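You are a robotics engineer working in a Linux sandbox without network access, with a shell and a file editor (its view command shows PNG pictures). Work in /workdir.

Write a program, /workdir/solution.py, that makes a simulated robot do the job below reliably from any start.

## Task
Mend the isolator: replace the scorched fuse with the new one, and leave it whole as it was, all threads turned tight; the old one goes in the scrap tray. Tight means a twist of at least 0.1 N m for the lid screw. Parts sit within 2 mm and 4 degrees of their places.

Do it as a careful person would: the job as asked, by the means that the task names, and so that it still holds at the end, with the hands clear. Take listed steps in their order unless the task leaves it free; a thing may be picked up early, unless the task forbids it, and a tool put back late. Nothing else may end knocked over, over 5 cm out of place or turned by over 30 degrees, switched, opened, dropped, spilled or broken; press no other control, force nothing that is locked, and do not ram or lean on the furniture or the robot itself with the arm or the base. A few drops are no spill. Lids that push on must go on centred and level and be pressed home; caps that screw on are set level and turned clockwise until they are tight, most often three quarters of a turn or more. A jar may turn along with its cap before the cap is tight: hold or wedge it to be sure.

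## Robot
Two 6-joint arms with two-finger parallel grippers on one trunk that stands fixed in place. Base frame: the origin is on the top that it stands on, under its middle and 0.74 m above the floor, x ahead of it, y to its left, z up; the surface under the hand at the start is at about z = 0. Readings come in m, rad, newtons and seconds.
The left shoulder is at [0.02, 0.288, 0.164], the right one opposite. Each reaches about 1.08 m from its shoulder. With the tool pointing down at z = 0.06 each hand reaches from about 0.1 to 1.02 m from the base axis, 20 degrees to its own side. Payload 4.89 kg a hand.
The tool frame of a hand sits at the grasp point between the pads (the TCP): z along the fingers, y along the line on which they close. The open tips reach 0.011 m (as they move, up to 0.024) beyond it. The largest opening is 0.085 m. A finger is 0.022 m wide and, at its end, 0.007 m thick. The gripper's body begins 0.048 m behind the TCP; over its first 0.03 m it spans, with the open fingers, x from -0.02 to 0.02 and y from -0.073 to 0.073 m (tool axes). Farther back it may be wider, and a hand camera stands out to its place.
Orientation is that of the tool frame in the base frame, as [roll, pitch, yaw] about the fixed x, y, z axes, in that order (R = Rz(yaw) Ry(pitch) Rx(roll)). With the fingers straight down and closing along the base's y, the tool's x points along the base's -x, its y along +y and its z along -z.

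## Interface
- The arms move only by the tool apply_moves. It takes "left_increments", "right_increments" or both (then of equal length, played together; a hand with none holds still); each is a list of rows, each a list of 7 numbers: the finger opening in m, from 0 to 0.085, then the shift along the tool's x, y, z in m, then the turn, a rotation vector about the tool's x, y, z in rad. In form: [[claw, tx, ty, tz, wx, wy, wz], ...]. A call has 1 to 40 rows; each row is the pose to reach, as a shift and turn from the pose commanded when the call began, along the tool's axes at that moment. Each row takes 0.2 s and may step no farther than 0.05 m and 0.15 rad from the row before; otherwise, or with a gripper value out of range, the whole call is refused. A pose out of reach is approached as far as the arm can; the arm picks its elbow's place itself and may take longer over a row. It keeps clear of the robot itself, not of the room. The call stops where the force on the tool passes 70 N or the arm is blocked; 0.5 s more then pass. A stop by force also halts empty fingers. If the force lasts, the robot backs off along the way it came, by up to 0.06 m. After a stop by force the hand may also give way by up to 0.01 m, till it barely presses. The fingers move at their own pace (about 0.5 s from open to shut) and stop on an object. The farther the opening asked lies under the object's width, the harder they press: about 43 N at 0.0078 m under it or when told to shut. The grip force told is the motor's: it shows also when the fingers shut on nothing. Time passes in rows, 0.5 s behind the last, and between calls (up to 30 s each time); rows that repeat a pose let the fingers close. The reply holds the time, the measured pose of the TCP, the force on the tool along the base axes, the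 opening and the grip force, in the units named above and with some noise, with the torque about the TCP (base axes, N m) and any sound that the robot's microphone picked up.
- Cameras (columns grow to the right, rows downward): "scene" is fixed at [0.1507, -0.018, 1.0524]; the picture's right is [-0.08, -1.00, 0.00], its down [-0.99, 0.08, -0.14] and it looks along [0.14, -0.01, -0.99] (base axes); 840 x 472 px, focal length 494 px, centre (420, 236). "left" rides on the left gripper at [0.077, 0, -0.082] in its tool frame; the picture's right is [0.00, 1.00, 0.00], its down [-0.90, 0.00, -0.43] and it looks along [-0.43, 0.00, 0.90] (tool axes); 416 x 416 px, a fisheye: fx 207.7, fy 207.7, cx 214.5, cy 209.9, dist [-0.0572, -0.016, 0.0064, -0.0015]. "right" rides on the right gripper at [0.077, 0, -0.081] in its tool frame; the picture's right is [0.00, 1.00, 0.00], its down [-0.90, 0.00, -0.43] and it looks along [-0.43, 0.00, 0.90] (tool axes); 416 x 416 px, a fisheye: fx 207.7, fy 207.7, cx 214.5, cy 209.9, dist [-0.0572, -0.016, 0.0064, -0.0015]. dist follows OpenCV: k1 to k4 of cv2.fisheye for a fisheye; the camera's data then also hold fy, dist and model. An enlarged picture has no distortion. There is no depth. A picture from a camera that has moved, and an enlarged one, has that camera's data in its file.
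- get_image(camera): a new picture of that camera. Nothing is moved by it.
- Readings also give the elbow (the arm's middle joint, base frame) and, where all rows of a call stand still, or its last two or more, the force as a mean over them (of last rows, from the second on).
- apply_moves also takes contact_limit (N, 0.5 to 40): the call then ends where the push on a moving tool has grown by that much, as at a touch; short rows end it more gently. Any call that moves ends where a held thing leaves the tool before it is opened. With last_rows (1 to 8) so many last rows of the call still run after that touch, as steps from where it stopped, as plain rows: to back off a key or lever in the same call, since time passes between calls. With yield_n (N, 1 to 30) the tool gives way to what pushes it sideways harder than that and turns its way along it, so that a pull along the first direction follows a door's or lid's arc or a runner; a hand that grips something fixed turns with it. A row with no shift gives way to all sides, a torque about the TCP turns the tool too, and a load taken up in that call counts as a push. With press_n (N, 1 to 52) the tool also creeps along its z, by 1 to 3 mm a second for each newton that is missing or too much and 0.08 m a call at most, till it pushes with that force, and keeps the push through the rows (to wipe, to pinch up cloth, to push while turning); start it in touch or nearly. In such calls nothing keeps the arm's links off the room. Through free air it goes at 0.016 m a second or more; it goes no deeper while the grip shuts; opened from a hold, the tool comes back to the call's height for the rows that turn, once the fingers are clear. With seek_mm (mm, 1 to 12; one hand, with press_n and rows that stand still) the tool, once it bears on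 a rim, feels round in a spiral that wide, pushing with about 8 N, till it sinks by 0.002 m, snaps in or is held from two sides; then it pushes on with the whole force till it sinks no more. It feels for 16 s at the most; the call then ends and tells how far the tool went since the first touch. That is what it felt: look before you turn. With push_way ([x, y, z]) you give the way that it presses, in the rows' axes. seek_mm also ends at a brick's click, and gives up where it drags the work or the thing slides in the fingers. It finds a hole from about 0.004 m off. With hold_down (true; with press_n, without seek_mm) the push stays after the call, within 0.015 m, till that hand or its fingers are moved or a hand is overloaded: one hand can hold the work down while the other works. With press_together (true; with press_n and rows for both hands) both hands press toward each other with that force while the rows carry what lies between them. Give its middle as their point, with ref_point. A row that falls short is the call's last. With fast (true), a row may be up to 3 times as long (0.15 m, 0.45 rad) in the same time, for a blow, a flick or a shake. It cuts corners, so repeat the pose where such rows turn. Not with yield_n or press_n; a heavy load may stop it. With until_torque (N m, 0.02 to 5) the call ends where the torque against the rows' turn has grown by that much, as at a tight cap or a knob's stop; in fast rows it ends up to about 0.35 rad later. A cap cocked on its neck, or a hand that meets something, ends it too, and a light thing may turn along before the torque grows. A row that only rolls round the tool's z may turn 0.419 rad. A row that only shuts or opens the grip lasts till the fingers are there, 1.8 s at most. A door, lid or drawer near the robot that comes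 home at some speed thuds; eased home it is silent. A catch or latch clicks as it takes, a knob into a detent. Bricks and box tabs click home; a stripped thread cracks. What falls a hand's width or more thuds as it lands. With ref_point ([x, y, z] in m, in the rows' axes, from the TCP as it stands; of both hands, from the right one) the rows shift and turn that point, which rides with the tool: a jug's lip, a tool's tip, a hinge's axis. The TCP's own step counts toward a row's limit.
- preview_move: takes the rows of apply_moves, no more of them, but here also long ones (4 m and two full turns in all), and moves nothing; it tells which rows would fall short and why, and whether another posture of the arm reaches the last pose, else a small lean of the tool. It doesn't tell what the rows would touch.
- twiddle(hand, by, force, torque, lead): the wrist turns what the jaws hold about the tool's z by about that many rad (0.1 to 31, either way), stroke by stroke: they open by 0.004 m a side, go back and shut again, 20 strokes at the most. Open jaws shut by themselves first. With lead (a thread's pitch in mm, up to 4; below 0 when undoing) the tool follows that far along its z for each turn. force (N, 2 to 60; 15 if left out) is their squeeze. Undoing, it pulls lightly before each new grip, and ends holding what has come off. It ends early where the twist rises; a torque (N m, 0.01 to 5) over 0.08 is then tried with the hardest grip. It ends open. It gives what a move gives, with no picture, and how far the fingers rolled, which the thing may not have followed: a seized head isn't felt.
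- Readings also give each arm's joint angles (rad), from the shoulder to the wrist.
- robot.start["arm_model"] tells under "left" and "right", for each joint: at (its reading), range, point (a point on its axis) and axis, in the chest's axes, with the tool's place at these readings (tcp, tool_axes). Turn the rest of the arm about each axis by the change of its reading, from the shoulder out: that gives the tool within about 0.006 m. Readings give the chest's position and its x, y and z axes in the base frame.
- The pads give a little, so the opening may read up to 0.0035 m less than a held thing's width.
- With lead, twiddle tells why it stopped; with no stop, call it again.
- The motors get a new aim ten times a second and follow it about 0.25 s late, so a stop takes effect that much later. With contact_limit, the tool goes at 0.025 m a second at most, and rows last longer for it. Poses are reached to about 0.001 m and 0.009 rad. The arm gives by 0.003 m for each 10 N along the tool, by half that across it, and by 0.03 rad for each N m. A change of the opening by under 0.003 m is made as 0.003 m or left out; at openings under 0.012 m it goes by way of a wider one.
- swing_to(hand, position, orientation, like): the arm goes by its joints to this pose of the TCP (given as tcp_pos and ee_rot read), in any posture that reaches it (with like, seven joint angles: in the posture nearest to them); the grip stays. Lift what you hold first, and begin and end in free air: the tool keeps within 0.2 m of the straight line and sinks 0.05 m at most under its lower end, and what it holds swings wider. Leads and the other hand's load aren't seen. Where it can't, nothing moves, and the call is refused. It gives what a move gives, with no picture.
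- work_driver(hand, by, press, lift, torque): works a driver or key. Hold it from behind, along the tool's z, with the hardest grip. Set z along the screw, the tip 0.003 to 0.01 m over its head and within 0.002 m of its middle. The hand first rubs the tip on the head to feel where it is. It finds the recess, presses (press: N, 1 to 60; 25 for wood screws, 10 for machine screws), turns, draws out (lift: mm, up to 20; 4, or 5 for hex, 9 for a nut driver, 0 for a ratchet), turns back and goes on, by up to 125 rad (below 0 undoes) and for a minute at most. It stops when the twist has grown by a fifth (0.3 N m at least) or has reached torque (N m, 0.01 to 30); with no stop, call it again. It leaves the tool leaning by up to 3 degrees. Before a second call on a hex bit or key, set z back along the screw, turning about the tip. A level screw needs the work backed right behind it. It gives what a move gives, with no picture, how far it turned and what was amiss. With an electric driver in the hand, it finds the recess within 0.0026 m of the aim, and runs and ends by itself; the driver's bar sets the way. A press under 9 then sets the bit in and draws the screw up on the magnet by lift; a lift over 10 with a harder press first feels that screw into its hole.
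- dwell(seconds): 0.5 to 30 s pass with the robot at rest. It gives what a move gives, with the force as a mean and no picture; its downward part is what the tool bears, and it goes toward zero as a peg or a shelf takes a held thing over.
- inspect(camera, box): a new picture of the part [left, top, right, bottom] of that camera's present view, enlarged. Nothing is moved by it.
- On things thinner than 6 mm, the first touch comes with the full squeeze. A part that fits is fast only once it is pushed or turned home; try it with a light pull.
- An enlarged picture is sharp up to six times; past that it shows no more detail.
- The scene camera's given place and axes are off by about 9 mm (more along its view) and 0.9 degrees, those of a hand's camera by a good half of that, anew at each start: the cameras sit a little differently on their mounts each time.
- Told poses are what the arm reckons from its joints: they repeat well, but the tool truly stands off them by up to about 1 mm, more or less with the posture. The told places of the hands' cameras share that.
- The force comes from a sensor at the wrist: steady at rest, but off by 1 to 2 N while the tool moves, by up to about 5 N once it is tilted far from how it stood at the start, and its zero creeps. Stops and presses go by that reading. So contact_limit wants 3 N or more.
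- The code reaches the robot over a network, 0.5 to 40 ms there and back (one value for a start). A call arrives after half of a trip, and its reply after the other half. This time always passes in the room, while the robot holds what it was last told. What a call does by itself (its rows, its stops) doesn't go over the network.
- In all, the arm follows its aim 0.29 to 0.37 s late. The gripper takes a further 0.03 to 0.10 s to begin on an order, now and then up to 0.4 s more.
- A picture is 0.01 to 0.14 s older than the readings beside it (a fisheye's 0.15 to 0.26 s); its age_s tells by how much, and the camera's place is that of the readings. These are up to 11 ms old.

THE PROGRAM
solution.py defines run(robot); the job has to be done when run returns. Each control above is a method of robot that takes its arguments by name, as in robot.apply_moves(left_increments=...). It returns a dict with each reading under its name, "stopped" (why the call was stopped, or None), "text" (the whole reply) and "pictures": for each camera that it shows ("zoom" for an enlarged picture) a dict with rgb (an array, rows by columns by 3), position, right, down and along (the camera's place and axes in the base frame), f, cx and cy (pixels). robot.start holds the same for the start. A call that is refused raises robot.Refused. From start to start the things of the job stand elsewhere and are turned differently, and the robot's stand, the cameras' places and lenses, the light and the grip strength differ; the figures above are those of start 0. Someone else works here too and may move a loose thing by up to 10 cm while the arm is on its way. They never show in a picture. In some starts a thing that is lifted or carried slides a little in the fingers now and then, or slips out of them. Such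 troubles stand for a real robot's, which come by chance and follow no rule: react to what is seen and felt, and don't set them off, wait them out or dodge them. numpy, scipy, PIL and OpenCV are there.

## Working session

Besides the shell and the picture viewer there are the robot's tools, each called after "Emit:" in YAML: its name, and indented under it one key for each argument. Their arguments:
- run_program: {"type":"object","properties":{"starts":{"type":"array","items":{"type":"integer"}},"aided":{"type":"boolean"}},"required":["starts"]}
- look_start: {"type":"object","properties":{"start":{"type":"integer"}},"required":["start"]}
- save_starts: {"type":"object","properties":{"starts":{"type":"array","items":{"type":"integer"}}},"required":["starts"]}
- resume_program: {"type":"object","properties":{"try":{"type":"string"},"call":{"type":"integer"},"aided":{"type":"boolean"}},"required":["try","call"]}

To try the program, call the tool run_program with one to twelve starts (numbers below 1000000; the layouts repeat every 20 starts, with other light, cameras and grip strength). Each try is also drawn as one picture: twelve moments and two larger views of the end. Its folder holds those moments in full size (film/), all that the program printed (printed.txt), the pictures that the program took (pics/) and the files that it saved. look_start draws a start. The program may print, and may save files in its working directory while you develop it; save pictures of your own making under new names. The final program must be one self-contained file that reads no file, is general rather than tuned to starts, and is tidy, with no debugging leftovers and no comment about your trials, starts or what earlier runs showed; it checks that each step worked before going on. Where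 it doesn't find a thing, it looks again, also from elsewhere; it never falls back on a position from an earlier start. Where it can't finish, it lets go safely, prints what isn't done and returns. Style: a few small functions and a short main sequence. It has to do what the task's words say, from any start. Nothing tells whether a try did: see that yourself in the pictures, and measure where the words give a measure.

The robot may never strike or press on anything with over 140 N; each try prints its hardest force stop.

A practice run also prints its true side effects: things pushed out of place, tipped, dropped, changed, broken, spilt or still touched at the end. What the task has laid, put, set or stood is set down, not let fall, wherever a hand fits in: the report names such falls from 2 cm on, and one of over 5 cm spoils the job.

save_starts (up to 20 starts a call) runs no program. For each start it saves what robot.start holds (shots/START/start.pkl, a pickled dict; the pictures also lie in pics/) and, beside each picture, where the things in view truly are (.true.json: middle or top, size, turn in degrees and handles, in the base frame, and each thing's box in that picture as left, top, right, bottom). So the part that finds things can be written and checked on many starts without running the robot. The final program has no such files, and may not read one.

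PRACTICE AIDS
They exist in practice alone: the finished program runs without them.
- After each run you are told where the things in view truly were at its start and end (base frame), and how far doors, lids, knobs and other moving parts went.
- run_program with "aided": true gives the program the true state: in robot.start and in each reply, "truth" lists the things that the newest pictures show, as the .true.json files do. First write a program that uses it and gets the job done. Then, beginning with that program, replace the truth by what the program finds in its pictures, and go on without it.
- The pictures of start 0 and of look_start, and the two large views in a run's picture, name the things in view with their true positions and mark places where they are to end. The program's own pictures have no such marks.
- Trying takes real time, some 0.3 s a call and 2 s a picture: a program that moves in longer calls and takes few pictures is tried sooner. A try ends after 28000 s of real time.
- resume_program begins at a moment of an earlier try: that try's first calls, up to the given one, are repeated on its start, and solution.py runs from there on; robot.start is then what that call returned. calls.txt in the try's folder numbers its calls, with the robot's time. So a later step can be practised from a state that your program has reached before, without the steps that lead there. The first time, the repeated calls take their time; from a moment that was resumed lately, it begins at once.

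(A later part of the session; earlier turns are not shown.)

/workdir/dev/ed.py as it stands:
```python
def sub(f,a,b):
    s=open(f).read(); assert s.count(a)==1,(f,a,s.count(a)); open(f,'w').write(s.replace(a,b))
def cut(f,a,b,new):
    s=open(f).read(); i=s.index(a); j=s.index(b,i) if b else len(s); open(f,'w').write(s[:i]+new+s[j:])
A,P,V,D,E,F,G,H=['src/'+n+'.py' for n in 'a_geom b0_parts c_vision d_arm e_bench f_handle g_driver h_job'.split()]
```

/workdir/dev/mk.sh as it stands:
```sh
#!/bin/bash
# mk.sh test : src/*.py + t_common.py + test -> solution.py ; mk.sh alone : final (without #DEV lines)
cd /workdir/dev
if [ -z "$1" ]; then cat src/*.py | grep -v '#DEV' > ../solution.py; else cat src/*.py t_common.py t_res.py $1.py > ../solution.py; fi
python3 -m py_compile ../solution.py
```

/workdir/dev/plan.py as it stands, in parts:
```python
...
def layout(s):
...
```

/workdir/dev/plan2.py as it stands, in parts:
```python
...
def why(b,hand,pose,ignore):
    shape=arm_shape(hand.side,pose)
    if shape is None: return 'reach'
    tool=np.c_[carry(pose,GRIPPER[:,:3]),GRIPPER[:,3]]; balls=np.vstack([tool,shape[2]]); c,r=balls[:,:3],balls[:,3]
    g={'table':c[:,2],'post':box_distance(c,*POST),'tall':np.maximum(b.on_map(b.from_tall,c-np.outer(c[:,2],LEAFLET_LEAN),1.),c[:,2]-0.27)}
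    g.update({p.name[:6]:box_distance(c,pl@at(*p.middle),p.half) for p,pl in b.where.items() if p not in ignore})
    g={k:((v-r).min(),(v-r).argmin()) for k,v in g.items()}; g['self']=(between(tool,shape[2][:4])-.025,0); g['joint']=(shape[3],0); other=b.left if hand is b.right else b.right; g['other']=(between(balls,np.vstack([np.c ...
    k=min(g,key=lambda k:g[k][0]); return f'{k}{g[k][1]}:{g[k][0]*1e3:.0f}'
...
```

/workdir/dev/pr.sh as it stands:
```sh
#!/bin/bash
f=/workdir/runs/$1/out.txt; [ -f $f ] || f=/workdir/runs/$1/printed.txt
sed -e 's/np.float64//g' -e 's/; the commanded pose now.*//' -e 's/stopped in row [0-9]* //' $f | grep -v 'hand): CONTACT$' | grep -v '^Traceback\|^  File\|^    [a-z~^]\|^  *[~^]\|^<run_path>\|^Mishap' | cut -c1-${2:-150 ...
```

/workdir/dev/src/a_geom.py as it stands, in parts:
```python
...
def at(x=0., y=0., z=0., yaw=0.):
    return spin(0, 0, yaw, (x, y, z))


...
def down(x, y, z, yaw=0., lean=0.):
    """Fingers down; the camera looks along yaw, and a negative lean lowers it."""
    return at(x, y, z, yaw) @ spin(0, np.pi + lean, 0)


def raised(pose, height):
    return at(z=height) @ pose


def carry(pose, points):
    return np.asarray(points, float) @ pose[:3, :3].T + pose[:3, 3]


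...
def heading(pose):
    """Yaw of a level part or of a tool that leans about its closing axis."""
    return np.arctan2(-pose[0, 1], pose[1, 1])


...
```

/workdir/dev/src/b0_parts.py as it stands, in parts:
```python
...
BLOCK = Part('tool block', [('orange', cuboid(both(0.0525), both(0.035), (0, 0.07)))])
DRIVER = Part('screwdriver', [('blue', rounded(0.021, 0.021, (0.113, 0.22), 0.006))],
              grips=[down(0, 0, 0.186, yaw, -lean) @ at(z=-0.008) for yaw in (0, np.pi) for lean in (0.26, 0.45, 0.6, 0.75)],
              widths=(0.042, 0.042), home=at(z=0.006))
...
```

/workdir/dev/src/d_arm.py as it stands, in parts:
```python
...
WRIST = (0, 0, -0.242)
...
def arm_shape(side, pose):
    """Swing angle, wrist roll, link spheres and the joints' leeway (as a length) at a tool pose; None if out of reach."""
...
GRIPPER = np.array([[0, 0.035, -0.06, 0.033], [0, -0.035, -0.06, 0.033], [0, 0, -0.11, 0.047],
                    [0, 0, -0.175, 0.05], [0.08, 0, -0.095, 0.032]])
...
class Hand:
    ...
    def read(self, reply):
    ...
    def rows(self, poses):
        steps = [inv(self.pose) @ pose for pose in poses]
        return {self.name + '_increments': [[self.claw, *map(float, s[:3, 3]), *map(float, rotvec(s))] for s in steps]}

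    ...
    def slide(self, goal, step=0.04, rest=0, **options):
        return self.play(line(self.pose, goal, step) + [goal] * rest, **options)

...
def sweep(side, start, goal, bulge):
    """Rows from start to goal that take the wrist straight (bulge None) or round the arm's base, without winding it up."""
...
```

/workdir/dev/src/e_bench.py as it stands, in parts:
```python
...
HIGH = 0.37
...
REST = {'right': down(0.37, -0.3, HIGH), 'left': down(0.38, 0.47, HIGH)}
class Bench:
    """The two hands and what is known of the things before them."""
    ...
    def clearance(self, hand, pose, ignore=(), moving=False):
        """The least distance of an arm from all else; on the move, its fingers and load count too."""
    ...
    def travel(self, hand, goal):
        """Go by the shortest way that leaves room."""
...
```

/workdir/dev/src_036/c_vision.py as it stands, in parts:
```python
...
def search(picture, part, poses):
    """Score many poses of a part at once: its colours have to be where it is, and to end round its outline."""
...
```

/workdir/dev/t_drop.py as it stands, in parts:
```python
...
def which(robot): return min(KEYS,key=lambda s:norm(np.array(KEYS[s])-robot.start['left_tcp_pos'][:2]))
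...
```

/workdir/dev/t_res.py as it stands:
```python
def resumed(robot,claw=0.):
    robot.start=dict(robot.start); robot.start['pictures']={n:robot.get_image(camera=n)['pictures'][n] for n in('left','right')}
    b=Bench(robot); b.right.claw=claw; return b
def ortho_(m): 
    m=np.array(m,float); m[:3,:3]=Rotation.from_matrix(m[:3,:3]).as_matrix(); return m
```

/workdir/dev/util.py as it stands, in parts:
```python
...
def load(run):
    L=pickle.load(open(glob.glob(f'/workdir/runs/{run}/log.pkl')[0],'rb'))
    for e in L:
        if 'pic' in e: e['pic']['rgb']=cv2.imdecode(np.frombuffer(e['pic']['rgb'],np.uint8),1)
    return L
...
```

```bash
cd /workdir/dev; ./pr.sh 037_start1 170 | sed -n '/DROP/,/== undo/p'; ./pr.sh 037_start1 150 | sed -n '/== undo/,/take the guard/p' | grep -v ' run \|sight\|settled'; ./pr.sh 037_start1 150 | sed -n '/== tighten/,$p' | head -70
```

```text
!! DROP plug lift 0.075 -0.005
!! mishap 48 92 something slipped out of the fingers
!! tight 0.001 [ 0.158  -0.1338  0.17  ]
   fallen plug 0.04 0.95 [ 0.1636 -0.1443  0.0321] [-148.7855    1.3044]
      T [('orange servi', [0.164, -0.145, 0.059], -149.0, 0, None)]
grasp        [65 t126] r p[ 0.1646 -0.1453  0.0905] F[ 0.  -0.2  1.3] M[-0.02  0.05  0.  ] gap 0.0158
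   gauge plug [0.33 0.94 0.94] [1.  1.2 1.6] [1.  1.2 1.7]
   settled [ 0.7402 -0.8804 14.5337]
   touched [ 0.0123  0.5402 -0.4638] [ 0.1 -0.1  1.1]
== undo the screws and take the lid off 77 145
== undo the screws and take the lid off 77 145
grasp        [83 t161] r p[ 0.2212 -0.4629  0.1997] F[0.4 0.3 4.5] M[ 0.02  0.13 -0.02] gap 0.0421
   bias screwdriver [-0.273  -0.23    1.9858] 0.94
   gauge screwdriver [0.45 0.92 0.82] [ 1.1 -1.   0.1] [ 5.5 -5.2  2.1]
   [94 t190] heard: click
bar          [94 t190] l p[ 0.2776 -0.0959  0.2346] F[ 2.6 -2.3 -2.4] M[ 0.   -0.12  0.33] gap 0.0853
   gauge screwdriver [0.75 0.88 0.88] [-0.3  0.1  0.1] [-0.3  0.4  0.1]
   tip touch [-1.4148 -0.285   1.0606]
   tip [4.0835 0.1543 0.027 ] 0.8
   touch [0.399  0.7277 3.1783]
   gauge screwdriver [0.86 0.45 0.47] [-0.6  1.6 -0.1] [ 2.4 -0.5  1.3]
   tip touch [ 0.3898 -0.1902  0.0699]
   tip [-1.1916 -0.2879  0.0076] 0.72
   touch [-0.4127 -0.0369  1.8118]
   gauge screwdriver [0.09 0.45 0.45] [-1.2  5.1 -0.1] [-2.   5.5 -0.4]
   tip touch [-0.3063 -0.6607 -4.205 ]
   tip [2.5976 3.6343 0.0521] 0.72
   stow [-0.1472  0.0537  6.5112] [ 0.8  0.6 -1.5]
grasp        [157 t272] r p[ 0.2131 -0.1149  0.0808] F[ 0.3 -0.5  1.3] M[ 0.09 -0.05 -0.01] gap 0.0119
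   bias lid [-0.0013 -0.4343  0.1753] 0.95
   gauge lid [0.95 0.9  0.9 ] [-0.  -0.5 -0.1] [-0.  -0.5 -0.1]
   touched [0.8108 0.0135 0.6349] [ 0.7 -0.3 -0.7]
== take the guard off 169 291
== tighten the lid screws 294 483
   sight screwdriver [0.1849 1.9762] [-0.42  0.8   0.97]
   [302 t498] right hand out of reach, approached as far as the arm can: row 12 (row 12: the arm would meet the robot's body; short by 0.003 m and 0.0
!! pinch screwdriver 0.008 0.0706
   sight screwdriver [-0.1738 -0.8686] [0.09 0.74 0.97]
grasp        [311 t510] r p[ 0.2251 -0.4606  0.1994] F[ 0.9 -0.2  1.4] M[ 0.04  0.08 -0.06] gap 0.0421
   bias screwdriver [-0.2692  0.2257  1.9753] 0.94
   gauge screwdriver [0.79 0.45 0.45] [ 1.5 -2.6  0.1] [ 1.4 -2.5  0.1]
   [322 t539] heard: click
bar          [322 t539] l p[ 0.3228 -0.095   0.2342] F[-2.6 -3.1 -1.2] M[ 0.1  -0.23  0.41] gap 0.0853
   sight lid [-0.0685  1.4509] [0.13 0.36 0.73]
   gauge screwdriver [0.94 0.94 0.93] [ 0.5 -0.2  0. ] [-2.8  2.5 -1.3]
   tip touch [-0.4423 -0.871   0.5722]
   tip [ 1.1207  0.4785 -0.0001] 0.78
   sight lid [ 0.0252 -0.0566] [-0.07  0.34  0.7 ]
   touch [0.033  0.9592 6.6973]
   run [0.1642 0.0544 4.991 ] [-0.8 -0.9  6.6] [-0.04 -0.14  0.01]
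   run [0.3642 0.1544 3.891 ] [-0.6 -0.5  3.9] [-0.01 -0.18  0.  ]
   run [0.5642 0.2544 2.891 ] [-0.8 -0.6  5. ] [-0.06 -0.13  0.01]
   run [0.7116 0.1734 1.995 ] [-1.2 -1.   8.4] [-0.2   0.08  0.03]
   [342 t564] heard: click
   run [0.9827 0.272  0.9943] [-0.6 -0.7  6.4] [-0.02 -0.15  0.48]
   sight lid [-0.7391 -0.069 ] [-0.17  0.86  0.88]
   gauge screwdriver [0.53 0.47 0.48] [ 1.6 -3.4  0.2] [ 2.4 -3.8  0.5]
   tip touch [-0.303   0.2664 -0.0083]
   tip [ 0.0138 -0.6745 -0.0002] 0.78
   sight lid [0.311  0.1528] [-0.    0.88  0.9 ]
   touch [ 0.1923 -0.3516  5.9015]
   run [ 0.3401 -0.4325  5.104 ] [-0.7 -0.2  4.7] [ 0.02 -0.16  0.  ]
   run [ 0.2246 -0.2484  3.9003] [-0.5 -0.4  6. ] [-0.04 -0.07  0.02]
   run [-0.1965 -0.2445  3.0021] [ 0.4 -0.1  5.3] [ 0.   -0.05  0.03]
   run [ 0.6923 -0.2516  1.0015] [-0.4  0.2  5.3] [ 0.06 -0.16  0.02]
   [359 t582] heard: click
   run [0.9812 0.206  0.8134] [-0.9 -1.3  5.9] [ 0.01 -0.13  0.52]
   sight tool block [-0.2502 -0.1677] [0.15 0.84 0.96]
   gauge screwdriver [0.89 0.89 0.84] [ 0.8 -2.3 -0. ] [-1.  -1.5 -0.8]
   tip touch [ 1.0833  0.8865 -0.1031]
   tip [ 1.2394 -0.029   0.007 ] 0.78
   sight tool block [0.0314 0.0256] [-0.02  0.8   0.96]
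   [374 t600] right hand out of reach, approached as far as the arm can: row 1 (row 1: the arm would meet the robot's body; short by 0.005 m and 0.0 r
   stow [ 0.2994 -0.7647 76.1135] [ 0.9  0.5 -2.7]
   sight tool block [ 0.1084 -0.194 ] [0.04 0.84 0.96]
   gauge screwdriver [0.94 0.94 0.94] [ 0.4 -1.6  0. ] [ 0.8 -2.4  0.1]
   tip touch [-0.1671 -0.755   0.1181]
   tip [-0.1752 -0.1911  0.0009] 0.78
   sight tool block [-0.1648  0.0858] [-0.04  0.8   0.96]
   [388 t612] right hand out of reach, approached as far as the arm can: row 1 (row 1: the arm would meet the robot's body; short by 0.004 m and 0.0 r
   stow [-0.4588 -0.5823 74.6006] [ 1.4  0.3 -2.6]
   sight tool block [0.0689 0.1647] [-0.02  0.84  0.96]
   gauge screwdriver [0.94 0.94 0.93] [ 0.7 -1.1  0.1] [ 1.7 -2.1  0.4]
   tip touch [ 0.4268  0.93   -0.0146]
   tip [0.0714 0.2125 0.0012] 0.73
   sight tool block [-0.0895 -0.0533] [-0.04  0.8   0.96]
   [399 t620] right hand out of reach, approached as far as the arm can: row 2 (row 2: the arm would meet the robot's body; short by 0.004 m and 0.0 r
   stow [-0.5232 -0.1753 70.3144] [ 0.9  0.1 -2.1]
!! mishap 400 622 the screwdriver does not go into its block
   sight tool block [0.0694 0.0632] [0.   0.84 0.96]
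   gauge screwdriver [0.92 0.94 0.94] [ 0.6 -0.1  0. ] [ 1.  -2.2 -0. ]
   tip touch [-0.7309  0.4708  0.0106]
   tip [-0.1232 -0.6772  0.0016] 0.78
   sight tool block [-0.3412 -0.254 ] [-0.03  0.8   0.96]
   [414 t634] right hand out of reach, approached as far as the arm can: row 1 (row 1: the arm would meet the robot's body; short by 0.004 m and 0.0 r
   stow [ 0.4272  0.8541 74.7949] [ 1.   0.7 -1.9]
   [415 t635] right hand out of reach, approached as far as the arm can: row 1 (row 1: the arm would meet the robot's body; short by 0.005 m and 0.0 r
   sight tool block [ 0.6445 -0.0023] [0.11 0.84 0.96]
   gauge screwdriver [0.94 0.94 0.93] [ 0.9 -0.6  0.2] [ 2.3 -1.6  0.8]
   tip touch [ 1.3293 -0.4508  0.0922]
   tip [ 0.2434  0.4681 -0.0001] 0.71
   sight tool block [-0.343  0.099] [-0.09  0.8   0.96]
   [428 t645] right hand out of reach, approached as far as the arm can: row 1 (row 1: the arm would meet the robot's body; short by 0.004 m and 0.0 r
```

```bash
cd /workdir/dev; grep -h "out of reach" ../runs/0[23]*/out.txt | sed 's/.*arm can: //' | cut -c1-110 | sed 's/[0-9.]\+/N/g' | sort | uniq -c; grep -l "out of reach" ../runs/0[23]*/out.txt; cat > g1.py <<'EOF'
__name__='x'; exec(open('plan.py').read()); exec(open('plan2.py').read().split('for s in')[0].split('\n',1)[1])
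L=load('037_start1'); b,T=layout(1)
for i,e in enumerate(L):
    p=e['pose']
    if p[1,3]<-0.4 and p[0,3]<0.3 and e.get('kind'):
        s=arm_shape(1,p); tool=np.c_[carry(p,GRIPPER[:,:3]),GRIPPER[:,3]]
        d=norm(tool[:,None,:3]-s.balls[:8,:3],axis=2)-tool[:,3:]-0.065
        print(i,e['tag'][:8],e.get('kind'),p[:3,3].round(3),'head',round(np.degrees(heading(p))),'lean',round(np.arccos(-p[2,2]),2),'wrist',carry(p,WRIST).round(3),'sw',round(s.swing,2),why(b,b.right,p,[DRIVER,BLOCK]),d.min().round(3),np.unravel_index(d.argmin(),d.shape),round(s.leeway,3))
EOF
python3 g1.py | sed 's/np.int64//g' | head -32
```

```text
      1     raise Failed('a place is out of reach')
      1 <run_path>NFailed: a place is out of reach
      5 row N (row N: joint N at its end (N is at the shoulder); short by N m and N rad)
     31 row N (row N: the arm would meet the robot's body; short by N m and N rad)
../runs/030_start1/out.txt
../runs/030_start2/out.txt
../runs/030_start4/out.txt
../runs/030_start6/out.txt
../runs/031_start3/out.txt
../runs/037_start1/out.txt
16 undo the sight [ 0.233 -0.416  0.298] head -107 lean 0.45 wrist [ 0.265 -0.315  0.516] sw -0.15 isolat5:65 0.151 ((1), (0)) 0.08
17 undo the gauge [ 0.221 -0.463  0.2  ] head -106 lean 0.43 wrist [ 0.245 -0.364  0.419] sw -0.47 joint0:43 0.068 ((4), (0)) 0.043
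27 undo the sight [ 0.225 -0.443  0.294] head -107 lean 0.44 wrist [ 0.254 -0.345  0.513] sw -0.33 joint0:58 0.143 ((1), (0)) 0.058
28 undo the gauge [ 0.225 -0.443  0.294] head -107 lean 0.44 wrist [ 0.254 -0.345  0.513] sw -0.33 joint0:58 0.143 ((1), (0)) 0.058
29 undo the tip [ 0.228 -0.442  0.27 ] head -106 lean 0.44 wrist [ 0.255 -0.343  0.489] sw -0.32 isolat5:59 0.127 ((1), (0)) 0.06
30 undo the sight [ 0.228 -0.442  0.27 ] head -106 lean 0.44 wrist [ 0.255 -0.343  0.489] sw -0.32 isolat5:59 0.127 ((1), (0)) 0.06
53 tighten  sight [ 0.235 -0.416  0.298] head -106 lean 0.45 wrist [ 0.264 -0.314  0.516] sw -0.14 isolat5:65 0.153 ((1), (0)) 0.08
54 tighten  sight [ 0.235 -0.433  0.306] head -106 lean 0.27 wrist [ 0.257 -0.372  0.539] sw -0.49 joint0:53 0.147 ((1), (0)) 0.053
55 tighten  gauge [ 0.225 -0.461  0.199] head -106 lean 0.28 wrist [ 0.246 -0.397  0.432] sw -0.67 post10:31 0.06 ((4), (0)) 0.037
65 tighten  sight [ 0.233 -0.448  0.293] head -123 lean 0.26 wrist [ 0.266 -0.396  0.527] sw -0.58 joint0:58 0.134 ((1), (0)) 0.058
66 tighten  gauge [ 0.233 -0.448  0.293] head -123 lean 0.26 wrist [ 0.266 -0.396  0.527] sw -0.58 joint0:58 0.134 ((1), (0)) 0.058
67 tighten  tip [ 0.233 -0.448  0.27 ] head -123 lean 0.25 wrist [ 0.265 -0.397  0.504] sw -0.6 post10:55 0.115 ((1), (0)) 0.056
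68 tighten  sight [ 0.233 -0.448  0.27 ] head -123 lean 0.25 wrist [ 0.265 -0.397  0.504] sw -0.6 post10:55 0.115 ((1), (0)) 0.056
69 tighten  sight [ 0.232 -0.447  0.294] head -123 lean 0.26 wrist [ 0.266 -0.394  0.527] sw -0.58 joint0:58 0.134 ((1), (0)) 0.058
70 tighten  gauge [ 0.232 -0.447  0.294] head -123 lean 0.26 wrist [ 0.266 -0.394  0.527] sw -0.58 joint0:58 0.134 ((1), (0)) 0.058
71 tighten  tip [ 0.233 -0.448  0.27 ] head -123 lean 0.26 wrist [ 0.267 -0.395  0.503] sw -0.58 joint0:58 0.116 ((1), (0)) 0.058
72 tighten  sight [ 0.233 -0.448  0.27 ] head -123 lean 0.26 wrist [ 0.267 -0.395  0.503] sw -0.58 joint0:58 0.116 ((1), (0)) 0.058
73 tighten  sight [ 0.233 -0.448  0.294] head -123 lean 0.26 wrist [ 0.267 -0.395  0.528] sw -0.58 joint0:59 0.136 ((1), (0)) 0.059
74 tighten  gauge [ 0.233 -0.448  0.294] head -123 lean 0.26 wrist [ 0.267 -0.395  0.528] sw -0.58 joint0:59 0.136 ((1), (0)) 0.059
75 tighten  tip [ 0.233 -0.448  0.269] head -123 lean 0.25 wrist [ 0.267 -0.397  0.503] sw -0.59 post10:56 0.115 ((1), (0)) 0.058
76 tighten  sight [ 0.233 -0.448  0.269] head -123 lean 0.25 wrist [ 0.267 -0.397  0.503] sw -0.59 post10:56 0.115 ((1), (0)) 0.058
77 tighten  sight [ 0.233 -0.448  0.294] head -123 lean 0.25 wrist [ 0.266 -0.398  0.528] sw -0.59 post10:56 0.134 ((1), (0)) 0.058
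78 tighten  gauge [ 0.233 -0.448  0.294] head -123 lean 0.25 wrist [ 0.266 -0.398  0.528] sw -0.59 post10:56 0.134 ((1), (0)) 0.058
79 tighten  tip [ 0.234 -0.447  0.27 ] head -123 lean 0.26 wrist [ 0.268 -0.395  0.504] sw -0.58 joint0:59 0.117 ((1), (0)) 0.059
80 tighten  sight [ 0.234 -0.447  0.27 ] head -123 lean 0.26 wrist [ 0.268 -0.395  0.504] sw -0.58 joint0:59 0.117 ((1), (0)) 0.059
81 tighten  sight [ 0.232 -0.448  0.295] head -123 lean 0.26 wrist [ 0.266 -0.396  0.529] sw -0.59 post10:57 0.135 ((1), (0)) 0.057
82 tighten  gauge [ 0.232 -0.448  0.295] head -123 lean 0.26 wrist [ 0.266 -0.396  0.529] sw -0.59 post10:57 0.135 ((1), (0)) 0.057
83 tighten  tip [ 0.234 -0.448  0.27 ] head -123 lean 0.26 wrist [ 0.268 -0.397  0.504] sw -0.59 post10:58 0.116 ((1), (0)) 0.059
84 tighten  sight [ 0.234 -0.448  0.27 ] head -123 lean 0.26 wrist [ 0.268 -0.397  0.504] sw -0.59 post10:58 0.116 ((1), (0)) 0.059
85 tighten  sight [ 0.232 -0.448  0.294] head -123 lean 0.25 wrist [ 0.265 -0.396  0.528] sw -0.59 post10:56 0.134 ((1), (0)) 0.056
86 tighten  gauge [ 0.232 -0.448  0.294] head -123 lean 0.25 wrist [ 0.265 -0.396  0.528] sw -0.59 post10:56 0.134 ((1), (0)) 0.056
87 tighten  tip [ 0.233 -0.447  0.269] head -123 lean 0.26 wrist [ 0.268 -0.395  0.503] sw -0.57 joint0:59 0.116 ((1), (0)) 0.059
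```

```bash
cd /workdir/dev; cat > g1.py <<'EOF'
__name__='x'; exec(open('plan.py').read())
L=load('037_start1')
def rep(t,p):
    s=arm_shape(1,p); tool=np.c_[carry(p,GRIPPER[:,:3]),GRIPPER[:,3]]
    d=norm(tool[:,None,:3]-s.balls[:14,:3],axis=2)-tool[:,3:]-0.065
    print(t,p[:3,3].round(3),'upper',d[:,:7].min(1).round(3),'fore',d[:,7:].min(1).round(3),'elbow',s.balls[7,:3].round(3),'fore',s.balls[13,:3].round(3),'cam',tool[4,:3].round(3),'roll',round(s.roll,2))
rep('ok1',L[17]['pose']); rep('bad',down(0.226,-0.457,0.207,np.radians(-106),-0.45)); rep('ok2',L[55]['pose']); rep('ok2b',raised(L[55]['pose'],0.07)); rep('bad2',down(0.228,-0.462,0.267,np.radians(-123),-0.26))
r=pickle.load(open('/workdir/shots/1/start.pkl','rb')); print(r['arm_model']['right'])
EOF
python3 g1.py; grep -n "out of reach" ../runs/037_start1/out.txt | sed -n '1,2p' | cut -c1-500; sed -n 372,375p ../runs/037_start1/calls.txt; ls ../runs/037_start1/film
```

```text
ok1 [ 0.221 -0.463  0.2  ] upper [0.128 0.08  0.102 0.131 0.068] fore [0.126 0.084 0.061 0.039 0.134] elbow [-0.254 -0.259  0.402] fore [ 0.098 -0.432  0.408] cam [ 0.25  -0.354  0.252] roll -1.35
bad [ 0.226 -0.457  0.207] upper [0.14  0.089 0.114 0.144 0.084] fore [0.122 0.082 0.058 0.038 0.136] elbow [-0.251 -0.291  0.424] fore [ 0.114 -0.435  0.419] cam [ 0.257 -0.348  0.258] roll -1.44
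ok2 [ 0.225 -0.461  0.199] upper [0.11  0.067 0.094 0.132 0.06 ] fore [0.143 0.099 0.075 0.047 0.14 ] elbow [-0.221 -0.196  0.391] fore [ 0.089 -0.434  0.422] cam [ 0.254 -0.362  0.268] roll -1.16
ok2b [ 0.225 -0.461  0.269] upper [0.149 0.115 0.147 0.191 0.113] fore [0.143 0.099 0.075 0.047 0.14 ] elbow [-0.214 -0.201  0.404] fore [ 0.089 -0.434  0.492] cam [ 0.254 -0.362  0.338] roll -1.16
bad2 [ 0.228 -0.462  0.267] upper [0.157 0.112 0.152 0.196 0.133] fore [0.14  0.104 0.075 0.047 0.153] elbow [-0.201 -0.211  0.427] fore [ 0.105 -0.447  0.498] cam [ 0.283 -0.377  0.338] roll -1.47
{'at': [-0.48555, -0.3475, 0.0, 2.01987, 1.6729, 1.5708, -0.4866], 'range': [[-2.96706, 2.96706], [-1.65806, 1.95477], [0.0, 0.0], [0.03491, 2.86234], [-1.15192, 4.76475], [-2.96706, 2.96706], [-3.05433, 3.05433]], 'point': [[0.06, -0.42, 0.0], [0.1244, -0.298, 0.0], [0.1244, -0.298, 0.0], [-0.0648, -0.3462, 0.3996], [0.2801, -0.5283, 0.3599], [0.3394, -0.4159, 0.3599], [0.4279, -0.4626, 0.26]], 'axis': [[0.0, 0.0, 1.0], [0.4667, 0.8844, 0.0], [0.0, 0.0, 0.0], [0.4667, 0.8844, 0.0], [-0.4667, -0.8844, 0.0], [-0.8844, 0.4667, -0.0007], [0.0006, -0.0003, -1.0]], 'slides': [False, False, False, False, False, False, False], 'tcp': [0.428, -0.4627, 0.1179], 'tool_axes': [[-1.0, -0.001, -0.0006], [-0.001, 1.0, -0.0003], [0.0006, -0.0003, -1.0]]}
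156:   [302 t498] right hand out of reach, approached as far as the arm can: row 12 (row 12: the arm would meet the robot's body; short by 0.003 m and 0.0 rad)
198:   [374 t600] right hand out of reach, approached as far as the arm can: row 1 (row 1: the arm would meet the robot's body; short by 0.005 m and 0.0 rad)
372 598.0 s apply_moves
373 599.0 s apply_moves
374 599.9 s apply_moves
375 601.2 s apply_moves
00_0s.png
01_26s.png
02_74s.png
03_99s.png
04_150s.png
05_190s.png
06_268s.png
07_333s.png
08_460s.png
09_576s.png
10_748s.png
11_817s.png
```

```bash
cd /workdir/dev; cat > t9.py <<'EOF'
def main(robot):
    b=Bench(robot); h=b.right
    for hand in (b.left,b.right): hand.slide(raised(hand.pose,HIGH-hand.pose[2,3]))
    b.travel(b.left,REST['left']); b.travel(h,down(0.45,-0.4,HIGH)); rng=np.random.default_rng(which(robot)); out=[]
    while len(out)<500:
        a=rng.uniform(-0.7,1.2); z=rng.choice([rng.uniform(0.03,0.37),rng.uniform(0.15,0.3)]); o=down(0,0,z,rng.uniform(-3.2,3.2),rng.choice([0,rng.uniform(-0.8,0.8),rng.uniform(-0.8,0.3)]))
        ray=[at(*(np.array([0.06+r*np.cos(a),-0.42+r*np.sin(a)])-carry(o,WRIST)[:2]))@o for r in np.linspace(0.42,0.15,19)]
        S=[arm_shape(1,p) for p in ray]
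        if not S[0] or abs(S[0].roll)>2.9: continue
        way=sweep(1,h.pose,ray[0],0); way=way[len(way)%3+2::3][:20]+[ray[0]]
        t=robot.preview_move(**h.rows(way+ray[1:]))['text']
        out.append((len(way),ray,t))
    pickle.dump(out,open('prev.pkl','wb')); print(out[0][2],out[1][2]); print('ok')
EOF
cat t_drop.py t9.py > t9b.py; ./mk.sh t9b
```

```text
(no output)
```

Emit:
run_program:
  starts: [1]

```text
start 1: the program ran to its end; ended at 17 s after 504 calls; force stops 0; side effects: none; picture: runs/039_start1/film.png
truly, at the start (base frame, m): isolator middle [0.201, -0.115, 0.026], turned -149.0 degrees; isolator lid middle [0.205, -0.12, 0.059], turned -149.0 degrees; new fuse middle [0.45, -0.232, 0.011], turned 31.0 degrees; lid screw middle [0.28, -0.075, 0.049], turned -149.0 degrees; lid screw middle [0.129, -0.166, 0.049], turned -149.0 degrees; orange service plug middle [0.164, -0.145, 0.057], turned -149.0 degrees; scrap top [0.32, 0.135, 0.004], turned -88.0 degrees; leaflet middle [0.645, -0.05, 0.133], turned -90.0 degrees; electric cross screwdriver middle [0.219, -0.465, 0.159], turned -105.0 degrees; way bar (green end pushed in: it drives in; red: o middle [0.215, -0.464, 0.108], slid to 0.005 (shut -0.005, open 0.005); tool block middle [0.22, -0.465, 0.035], turned -105.0 degrees; fuse rest middle [0.35, -0.305, 0.009], turned -87.0 degrees; screw stand middle [0.265, -0.305, 0.009], turned -92.0 degrees; return tags bin middle [0.695, 0.41, 0.04], turned -88.0 degrees; scrap tray middle [0.32, 0.135, 0.011], turned -88.0 degrees
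truly, at the end (base frame, m): isolator middle [0.201, -0.115, 0.026], turned -149.0 degrees; isolator lid middle [0.205, -0.12, 0.059], turned -149.0 degrees; new fuse middle [0.45, -0.232, 0.011], turned 31.0 degrees; lid screw middle [0.28, -0.075, 0.049], turned -149.0 degrees; lid screw middle [0.129, -0.166, 0.049], turned -149.0 degrees; orange service plug middle [0.164, -0.145, 0.057], turned -149.0 degrees; scrap top [0.32, 0.135, 0.004], turned -88.0 degrees; electric cross screwdriver middle [0.219, -0.465, 0.159], turned -105.0 degrees; way bar (green end pushed in: it drives in; red: o middle [0.215, -0.464, 0.108], slid to 0.005 (shut -0.005, open 0.005); fuse rest middle [0.35, -0.305, 0.009], turned -87.0 degrees; tool block middle [0.22, -0.465, 0.035], turned -105.0 degrees; screw stand middle [0.265, -0.305, 0.009], turned -92.0 degrees
truly, parts that move: way bar (green end pushed in: it drives in; red: o slides from -5 (shut) to 5 (open) mm: 5 at the start, 5 to 5 on the way, 5 at the end
[] [] ok
```

```bash
cd /workdir/dev; cat ../runs/039_start1/out.txt | cut -c1-700 | tail -8; cat > g2.py <<'EOF'
__name__='x'; exec(open('plan.py').read()); exec(open('plan2.py').read().split('for s in')[0].split('\n',1)[1])
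import re,collections
O=pickle.load(open('/workdir/runs/039_start1/prev.pkl','rb')); b,T=layout(1); b.where={}; b.from_tall=b.from_tall*0+1
C=collections.Counter(); B=[]
for n,ray,t in O:
    m=re.search(r'row (\d+): ([^;]*); short by ([\d.]+) m and ([\d.]+) rad',t)
    if not m: C['ok']+=1; continue
    k=int(m[1])-n; C[(m[2][:40],k>0)]+=1
print(C)
EOF
python3 g2.py
```

```text
right hand would fall short: row 19, 20, 21, 22 (row 19: the arm would meet the robot's body; short by 0.009 m and 0.0 rad; no clear posture reaches the last pose from here; it does with the tool turned by [-0.244, 0.105, 0.017] rad about the base axes) right hand would fall short: row 17, 18, 19, 20 (row 17: the arm would meet the robot's body; short by 0.009 m and 0.0 rad; no clear posture reaches the last pose from here; it does with the tool turned by [-0.454, 0.279, 0.017] rad about the base axes)
ok
Counter({("the arm would meet the robot's body", True): 359, 'ok': 101, ('joint 6 at its end (1 is at the shoulder', False): 28, ('joint 6 at its end (1 is at the shoulder', True): 12})
```

```bash
cd /workdir/dev; cat >> g2.py <<'EOF'
for n,ray,t in O:
    m=re.search(r'row (\d+): ([^;]*); short by ([\d.]+) m and ([\d.]+) rad',t)
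    if m and 'body' in m[2]:
        k=int(m[1])-n; d=ray[k-1][:3,3]-ray[k][:3,3]; p=at(*d/norm(d)*float(m[3]))@ray[k]; s=arm_shape(1,p)
        if s is None: continue
        tool=np.c_[carry(p,GRIPPER[:,:3]),GRIPPER[:,3]]; D=norm(tool[:,None,:3]-s.balls[:14,:3],axis=2)-tool[:,3:]-0.065
        B.append((b.clearance(b.right,p),why(b,b.right,p,[]),p,s,D))
    elif m and int(m[1])>n: 
        k=int(m[1])-n; print('roll',round(arm_shape(1,ray[k-1]).roll,2),end=' ')
print(); c=np.array([x[0] for x in B]); print(np.percentile(c,[0,10,25,50,75,90,100]))
for x in sorted(B,key=lambda x:-x[0])[:120:4]:
    c,w,p,s,D=x; print(w,p[:3,3].round(2),'lean',round(np.arcsin((at(yaw=-heading(p))@p)[0,2]),2),'sw',round(s.swing,2),'roll',round(s.roll,2),'r',norm(carry(p,WRIST)[:2]-[.06,-.42]).round(3),'up',D[:,:7].min(1).round(2),'fore',D[:,7:].min(1).round(3),'elb',s.balls[7,:3].round(2))
EOF
python3 g2.py
```

```text
Counter({("the arm would meet the robot's body", True): 359, 'ok': 101, ('joint 6 at its end (1 is at the shoulder', False): 28, ('joint 6 at its end (1 is at the shoulder', True): 12})
roll 3.09 roll 3.07 roll 3.06 roll 3.06 roll 3.06 roll 3.03 roll 3.07 roll 3.03 roll 3.07 roll 3.03 roll 3.06 roll 3.08 
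[-0.0735 -0.052  -0.022   0.0063  0.0152  0.0246  0.0568]
self0:57 [ 0.17 -0.44  0.24] lean 0.57 sw -0.31 roll -2.07 r 0.21 up [0.13 0.08 0.12 0.16 0.1 ] fore [0.103 0.09  0.053 0.034 0.146] elb [-0.25 -0.32  0.44]
self0:39 [ 0.2  -0.42  0.2 ] lean 0.5 sw -0.1 roll -1.61 r 0.194 up [0.12 0.07 0.09 0.12 0.06] fore [0.114 0.08  0.054 0.035 0.137] elb [-0.29 -0.38  0.4 ]
self0:33 [ 0.13 -0.3   0.21] lean -0.65 sw 0.33 roll 0.24 r 0.278 up [0.06 0.09 0.1  0.16 0.08] fore [0.145 0.115 0.082 0.051 0.065] elb [-0.15 -0.49  0.53]
self0:31 [ 0.27 -0.34  0.23] lean 0.27 sw -0.67 roll 1.88 r 0.187 up [0.06 0.1  0.1  0.15 0.11] fore [0.153 0.188 0.116 0.072 0.126] elb [-0.22 -0.2   0.4 ]
post10:30 [ 0.31 -0.51  0.26] lean 0.58 sw -0.68 roll -0.3 r 0.185 up [0.18 0.17 0.16 0.18 0.1 ] fore [0.151 0.105 0.081 0.051 0.097] elb [-0.21 -0.2   0.41]
self0:29 [ 0.19 -0.37  0.07] lean 0.58 sw 0.17 roll -2.32 r 0.256 up [0.12 0.05 0.07 0.09 0.12] fore [0.102 0.104 0.058 0.037 0.152] elb [-0.13 -0.45  0.54]
post11:27 [ 0.26 -0.45  0.13] lean -0.16 sw -0.7 roll 2.32 r 0.199 up [0.06 0.1  0.07 0.1  0.15] fore [0.111 0.159 0.087 0.054 0.117] elb [-0.2  -0.2   0.42]
joint0:26 [ 0.23 -0.39  0.27] lean 0.0 sw -0.68 roll -1.05 r 0.176 up [0.12 0.09 0.13 0.18 0.12] fore [0.168 0.126 0.097 0.06  0.155] elb [-0.22 -0.2   0.39]
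joint0:25 [ 0.23 -0.38  0.24] lean 0.0 sw -0.67 roll -1.89 r 0.175 up [0.1  0.06 0.11 0.16 0.13] fore [0.156 0.14  0.097 0.06  0.183] elb [-0.23 -0.19  0.38]
self0:24 [ 0.22 -0.32  0.2 ] lean 0.19 sw -0.39 roll 2.77 r 0.204 up [0.05 0.07 0.08 0.14 0.14] fore [0.132 0.175 0.102 0.063 0.156] elb [-0.25 -0.29  0.42]
post11:24 [ 0.24 -0.41  0.28] lean 0.04 sw -0.71 roll -2.03 r 0.192 up [0.14 0.1  0.15 0.2  0.18] fore [0.15  0.14  0.094 0.058 0.183] elb [-0.2  -0.2   0.42]
joint0:23 [ 0.27 -0.46  0.3 ] lean 0.38 sw -0.67 roll -0.34 r 0.173 up [0.17 0.16 0.17 0.21 0.12] fore [0.157 0.111 0.086 0.053 0.105] elb [-0.22 -0.2   0.39]
self0:22 [ 0.07 -0.19  0.2 ] lean 0.57 sw 0.41 roll 2.62 r 0.252 up [0.05 0.09 0.09 0.15 0.12] fore [0.155 0.194 0.12  0.074 0.167] elb [-0.18 -0.53  0.5 ]
joint0:22 [ 0.17 -0.29  0.28] lean 0.69 sw -0.62 roll 2.94 r 0.208 up [0.05 0.07 0.09 0.15 0.09] fore [0.131 0.175 0.109 0.068 0.171] elb [-0.19 -0.24  0.46]
joint0:22 [ 0.25 -0.37  0.23] lean -0.11 sw -0.66 roll -2.16 r 0.172 up [0.1  0.06 0.1  0.15 0.15] fore [0.158 0.155 0.104 0.064 0.192] elb [-0.23 -0.19  0.37]
joint0:21 [ 0.29 -0.36  0.36] lean 0.29 sw -0.68 roll 1.04 r 0.171 up [0.17 0.2  0.21 0.25 0.17] fore [0.167 0.174 0.116 0.072 0.099] elb [-0.21 -0.2   0.41]
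post11:20 [ 0.21 -0.46  0.22] lean -0.29 sw -0.71 roll 1.31 r 0.204 up [0.07 0.12 0.11 0.15 0.15] fore [0.11  0.131 0.073 0.046 0.047] elb [-0.19 -0.2   0.42]
self0:20 [ 0.25 -0.4   0.19] lean 0.0 sw -0.68 roll -2.38 r 0.193 up [0.09 0.04 0.08 0.13 0.14] fore [0.145 0.151 0.097 0.06  0.185] elb [-0.21 -0.2   0.4 ]
joint0:18 [ 0.17 -0.33  0.24] lean 0.11 sw -0.13 roll -1.74 r 0.168 up [0.1  0.06 0.1  0.16 0.11] fore [0.149 0.126 0.088 0.055 0.173] elb [-0.31 -0.37  0.37]
joint0:17 [ 0.24 -0.45  0.22] lean 0.31 sw -0.67 roll -0.67 r 0.167 up [0.11 0.09 0.1  0.14 0.05] fore [0.152 0.102 0.08  0.05  0.119] elb [-0.24 -0.18  0.35]
self0:17 [ 0.31 -0.42  0.18] lean 0.75 sw -1.13 roll 2.7 r 0.28 up [0.04 0.09 0.09 0.14 0.12] fore [0.161 0.198 0.124 0.077 0.175] elb [-0.03 -0.23  0.53]
self0:16 [ 0.18 -0.35  0.16] lean 0.49 sw 0.01 roll -2.56 r 0.253 up [0.1  0.04 0.08 0.13 0.12] fore [0.112 0.127 0.073 0.046 0.163] elb [-0.2  -0.42  0.5 ]
joint0:15 [ 0.25 -0.42  0.12] lean 0.56 sw -0.06 roll -1.28 r 0.205 up [0.14 0.09 0.08 0.08 0.06] fore [0.115 0.068 0.05  0.033 0.12 ] elb [-0.25 -0.4   0.46]
joint0:15 [ 0.1  -0.49  0.35] lean 0.76 sw -0.67 roll -1.7 r 0.165 up [0.2  0.16 0.18 0.21 0.13] fore [0.089 0.053 0.031 0.023 0.116] elb [-0.23 -0.19  0.38]
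joint0:15 [ 0.26 -0.54  0.05] lean 0.0 sw -1.15 roll 0.91 r 0.234 up [0.08 0.13 0.08 0.09 0.07] fore [0.148 0.148 0.097 0.06  0.071] elb [-0.03 -0.22  0.53]
joint0:14 [ 0.29 -0.14  0.16] lean 0.68 sw 0.28 roll 0.4 r 0.213 up [0.17 0.19 0.14 0.13 0.1 ] fore [0.184 0.165 0.12  0.074 0.11 ] elb [-0.17 -0.49  0.51]
joint0:14 [ 0.2  -0.25  0.05] lean 0.0 sw 0.25 roll -1.05 r 0.227 up [0.12 0.07 0.07 0.08 0.06] fore [0.168 0.126 0.097 0.06  0.155] elb [-0.17 -0.48  0.51]
joint0:14 [ 0.27 -0.3   0.03] lean 0.0 sw -0.05 roll -1.57 r 0.247 up [0.16 0.09 0.1  0.1  0.12] fore [0.162 0.133 0.097 0.06  0.176] elb [-0.1  -0.41  0.56]
joint0:13 [ 0.23 -0.35  0.05] lean 0.77 sw 0.55 roll -1.94 r 0.261 up [0.18 0.11 0.11 0.1  0.14] fore [0.085 0.061 0.033 0.023 0.124] elb [-0.01 -0.46  0.58]
joint0:13 [ 0.41 -0.62  0.07] lean 0.62 sw -1.02 roll 0.34 r 0.264 up [0.22 0.24 0.19 0.15 0.16] fore [0.179 0.158 0.114 0.071 0.106] elb [ 0.07 -0.43  0.59]
```

```bash
cd /workdir/dev; cat > g3.py <<'EOF'
__name__='x'; exec(open('plan.py').read())
import re
O=pickle.load(open('/workdir/runs/039_start1/prev.pkl','rb')); Bd=[]; Fr=[]
for n,ray,t in O:
    m=re.search(r'row (\d+): ([^;]*); short by ([\d.]+) m and ([\d.]+) rad',t)
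    k=int(m[1])-n if m else len(ray)
    Fr+=[p for p in ray[max(k-3,0):max(k,0)] if arm_shape(1,p)]
    if m and 'body' in m[2]:
        d=ray[k-1][:3,3]-ray[k][:3,3]; p=at(*d/norm(d)*float(m[3]))@ray[k]
        if arm_shape(1,p): Bd.append(p)
def feats(p):
    s=arm_shape(1,p); c=s.balls[:,:3]; base=np.array([.06,-.42,.164])
    T=carry(p,[[0,0,0],[0,.05,0],[0,-.05,0],[0,.035,-.06],[0,-.035,-.06],[0,0,-.11],[0,0,-.175],[.08,0,-.095],[0,0,-.242]])
    def seg(a,b): k=np.clip((T-a)@(b-a)/((b-a)@(b-a)),0,1); return norm(T-a-k[:,None]*(b-a),axis=1)
    G=np.array([seg(base*[1,1,0],base),seg(base,c[0]),seg(c[0],c[6]),seg(c[7],c[13])])
    U=np.linspace(c[0],c[6],20)
    return G,U,c[14],c[13]
FB=[feats(p) for p in Bd]; FF=[feats(p) for p in Fr]
GB=np.array([f[0] for f in FB]); GF=np.array([f[0] for f in FF])
print('least among free+boundary (rows: column, shoulder, upper, fore; cols: tcp,tip+,tip-,body+,body-,mid,neck,cam,wrist)')
lo=np.percentile(np.r_[GF,GB],0.3,axis=0); print(lo.round(3)); print((GB<lo+0.004).sum(0))
pb=np.array([norm(f[1][:,:2]-[.02,0],axis=1).min() for f in FB]); print('post',np.sort(pb)[:90:6])
left=~((GB<lo+0.006).any((1,2))|(pb<0.16)); print(left.sum(),len(left))
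pickle.dump((Bd,Fr),open('/tmp/bd.pkl','wb'))
for i in np.where(left)[0][:25]:
    p=Bd[i]; s=arm_shape(1,p); e=GB[i]-lo; print(p[:3,3].round(2),round(s.swing,2),round(s.roll,2),np.unravel_index(e.argmin(),e.shape),e.min().round(3),pb[i].round(3),round(s.leeway,3))
EOF
python3 g3.py | sed 's/np.int64//g'
```

```text
least among free+boundary (rows: column, shoulder, upper, fore; cols: tcp,tip+,tip-,body+,body-,mid,neck,cam,wrist)
[[0.126 0.115 0.099 0.148 0.136 0.181 0.214 0.133 0.252]
 [0.097 0.09  0.089 0.113 0.113 0.146 0.172 0.097 0.213]
 [0.097 0.087 0.088 0.118 0.12  0.147 0.172 0.099 0.213]
 [0.207 0.187 0.189 0.148 0.152 0.144 0.138 0.121 0.159]]
[[  5   5   8   6   6   5   6   6  10]
 [  9  15  14   7   7  10   9  14   8]
 [  9   6   2   9   6  10   6  12   9]
 [  3   2   1   2   1   3   3   3 359]]
post [0.0378 0.0414 0.0465 0.0508 0.061  0.0647 0.0717 0.0771 0.0812 0.0879 0.0983 0.1003 0.1037 0.106  0.1165]
0 359
```

```bash
cd /workdir/dev; python3 - <<'EOF'
from ed import *
cut('g3.py',"print('least",None,'''GB=GB[:,:,:8]; GF=GF[:,:,:8]
pb=np.array([norm(f[1][:,:2]-[.02,0],axis=1).min() for f in FB]); pf=np.array([norm(f[1][:,:2]-[.02,0],axis=1).min() for f in FF])
print(np.histogram(pb,np.arange(0,0.3,0.02))[0]); print(np.histogram(pf,np.arange(0,0.3,0.02))[0])
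for i in np.argsort(pb)[:130:6]:
    p=Bd[i]; s=arm_shape(1,p); print(p[:3,3].round(2),round(s.swing,2),round(s.roll,2),pb[i].round(3),FB[i][1][-1].round(2),GB[i].min(1).round(3))
''')
EOF
python3 g3.py | sed 's/np.int64//g'
```

```text
[ 0  2 22 22 19 25 22 56 26 16 11 22 16 66]
[  0   2  21  48  75  70  79  94 109 107  95 108 126 324]
[ 0.21 -0.37  0.29] -1.1 -0.3 0.038 [ 0.03 -0.04  0.4 ] [0.172 0.13  0.117 0.18 ]
[ 0.24 -0.48  0.17] -1.06 -0.31 0.041 [ 0.02 -0.04  0.4 ] [0.151 0.123 0.123 0.175]
[ 0.37 -0.44  0.18] -1.12 1.49 0.046 [ 0.04 -0.04  0.41] [0.213 0.151 0.151 0.2  ]
[ 0.25 -0.48  0.17] -1.06 1.8 0.051 [ 0.02 -0.05  0.42] [0.159 0.102 0.104 0.175]
[ 0.25 -0.47  0.22] -0.99 -2.12 0.061 [-0.01 -0.05  0.42] [0.199 0.119 0.119 0.175]
[ 0.2  -0.54  0.19] -1.18 1.85 0.065 [ 0.06 -0.05  0.41] [0.137 0.119 0.141 0.164]
[ 0.23 -0.5   0.27] -1.21 -1.7 0.072 [ 0.07 -0.05  0.41] [0.197 0.139 0.139 0.175]
[ 0.24 -0.51  0.15] -1.23 2.33 0.077 [ 0.08 -0.05  0.41] [0.15  0.113 0.122 0.175]
[ 0.26 -0.46  0.21] -0.92 0.52 0.081 [-0.03 -0.06  0.42] [0.185 0.138 0.138 0.174]
[ 0.32 -0.43  0.16] -1.06 2.14 0.088 [ 0.04 -0.09  0.46] [0.213 0.102 0.102 0.191]
[ 0.13 -0.47  0.29] -0.86 -2.11 0.098 [-0.05 -0.07  0.42] [0.133 0.127 0.158 0.15 ]
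[ 0.26 -0.48  0.06] -0.96 0.95 0.1 [ 0.01 -0.1   0.48] [0.137 0.118 0.141 0.168]
[ 0.27 -0.57  0.1 ] -1.19 0.12 0.104 [ 0.08 -0.08  0.46] [0.174 0.117 0.118 0.177]
[ 0.25 -0.43  0.3 ] -0.84 2.06 0.106 [-0.06 -0.07  0.42] [0.2   0.167 0.17  0.175]
[ 0.16 -0.5   0.14] -0.9 -2.26 0.117 [ 0.   -0.12  0.49] [0.101 0.086 0.122 0.153]
[ 0.27 -0.44  0.2 ] -0.8 -0.46 0.121 [-0.07 -0.08  0.43] [0.168 0.142 0.153 0.175]
[ 0.25 -0.65  0.19] -1.0 -0.45 0.126 [ 0.04 -0.12  0.5 ] [0.224 0.197 0.201 0.154]
[ 0.27 -0.44  0.09] -0.77 -1.69 0.129 [-0.06 -0.1   0.46] [0.18  0.129 0.129 0.175]
[ 0.26 -0.42  0.28] -0.75 -0.53 0.134 [-0.08 -0.09  0.43] [0.19  0.167 0.175 0.175]
[ 0.26 -0.42  0.25] -0.72 -0.13 0.144 [-0.1  -0.09  0.42] [0.188 0.167 0.173 0.175]
[ 0.26 -0.42  0.19] -0.71 1.11 0.147 [-0.1  -0.09  0.42] [0.182 0.113 0.113 0.17 ]
[ 0.26 -0.41  0.25] -0.7 2.72 0.15 [-0.11 -0.09  0.42] [0.171 0.147 0.157 0.175]
```

```bash
cd /workdir/dev; python3 -c "
import cv2
a=cv2.imread('../runs/037_start1/film/09_576s.png'); print(a.shape); b=cv2.imread('../runs/037_start1/film/10_748s.png'); import numpy as np; cv2.imwrite('/tmp/a.png',np.hstack([a,b]))"
```

```text
(400, 640, 3)
```

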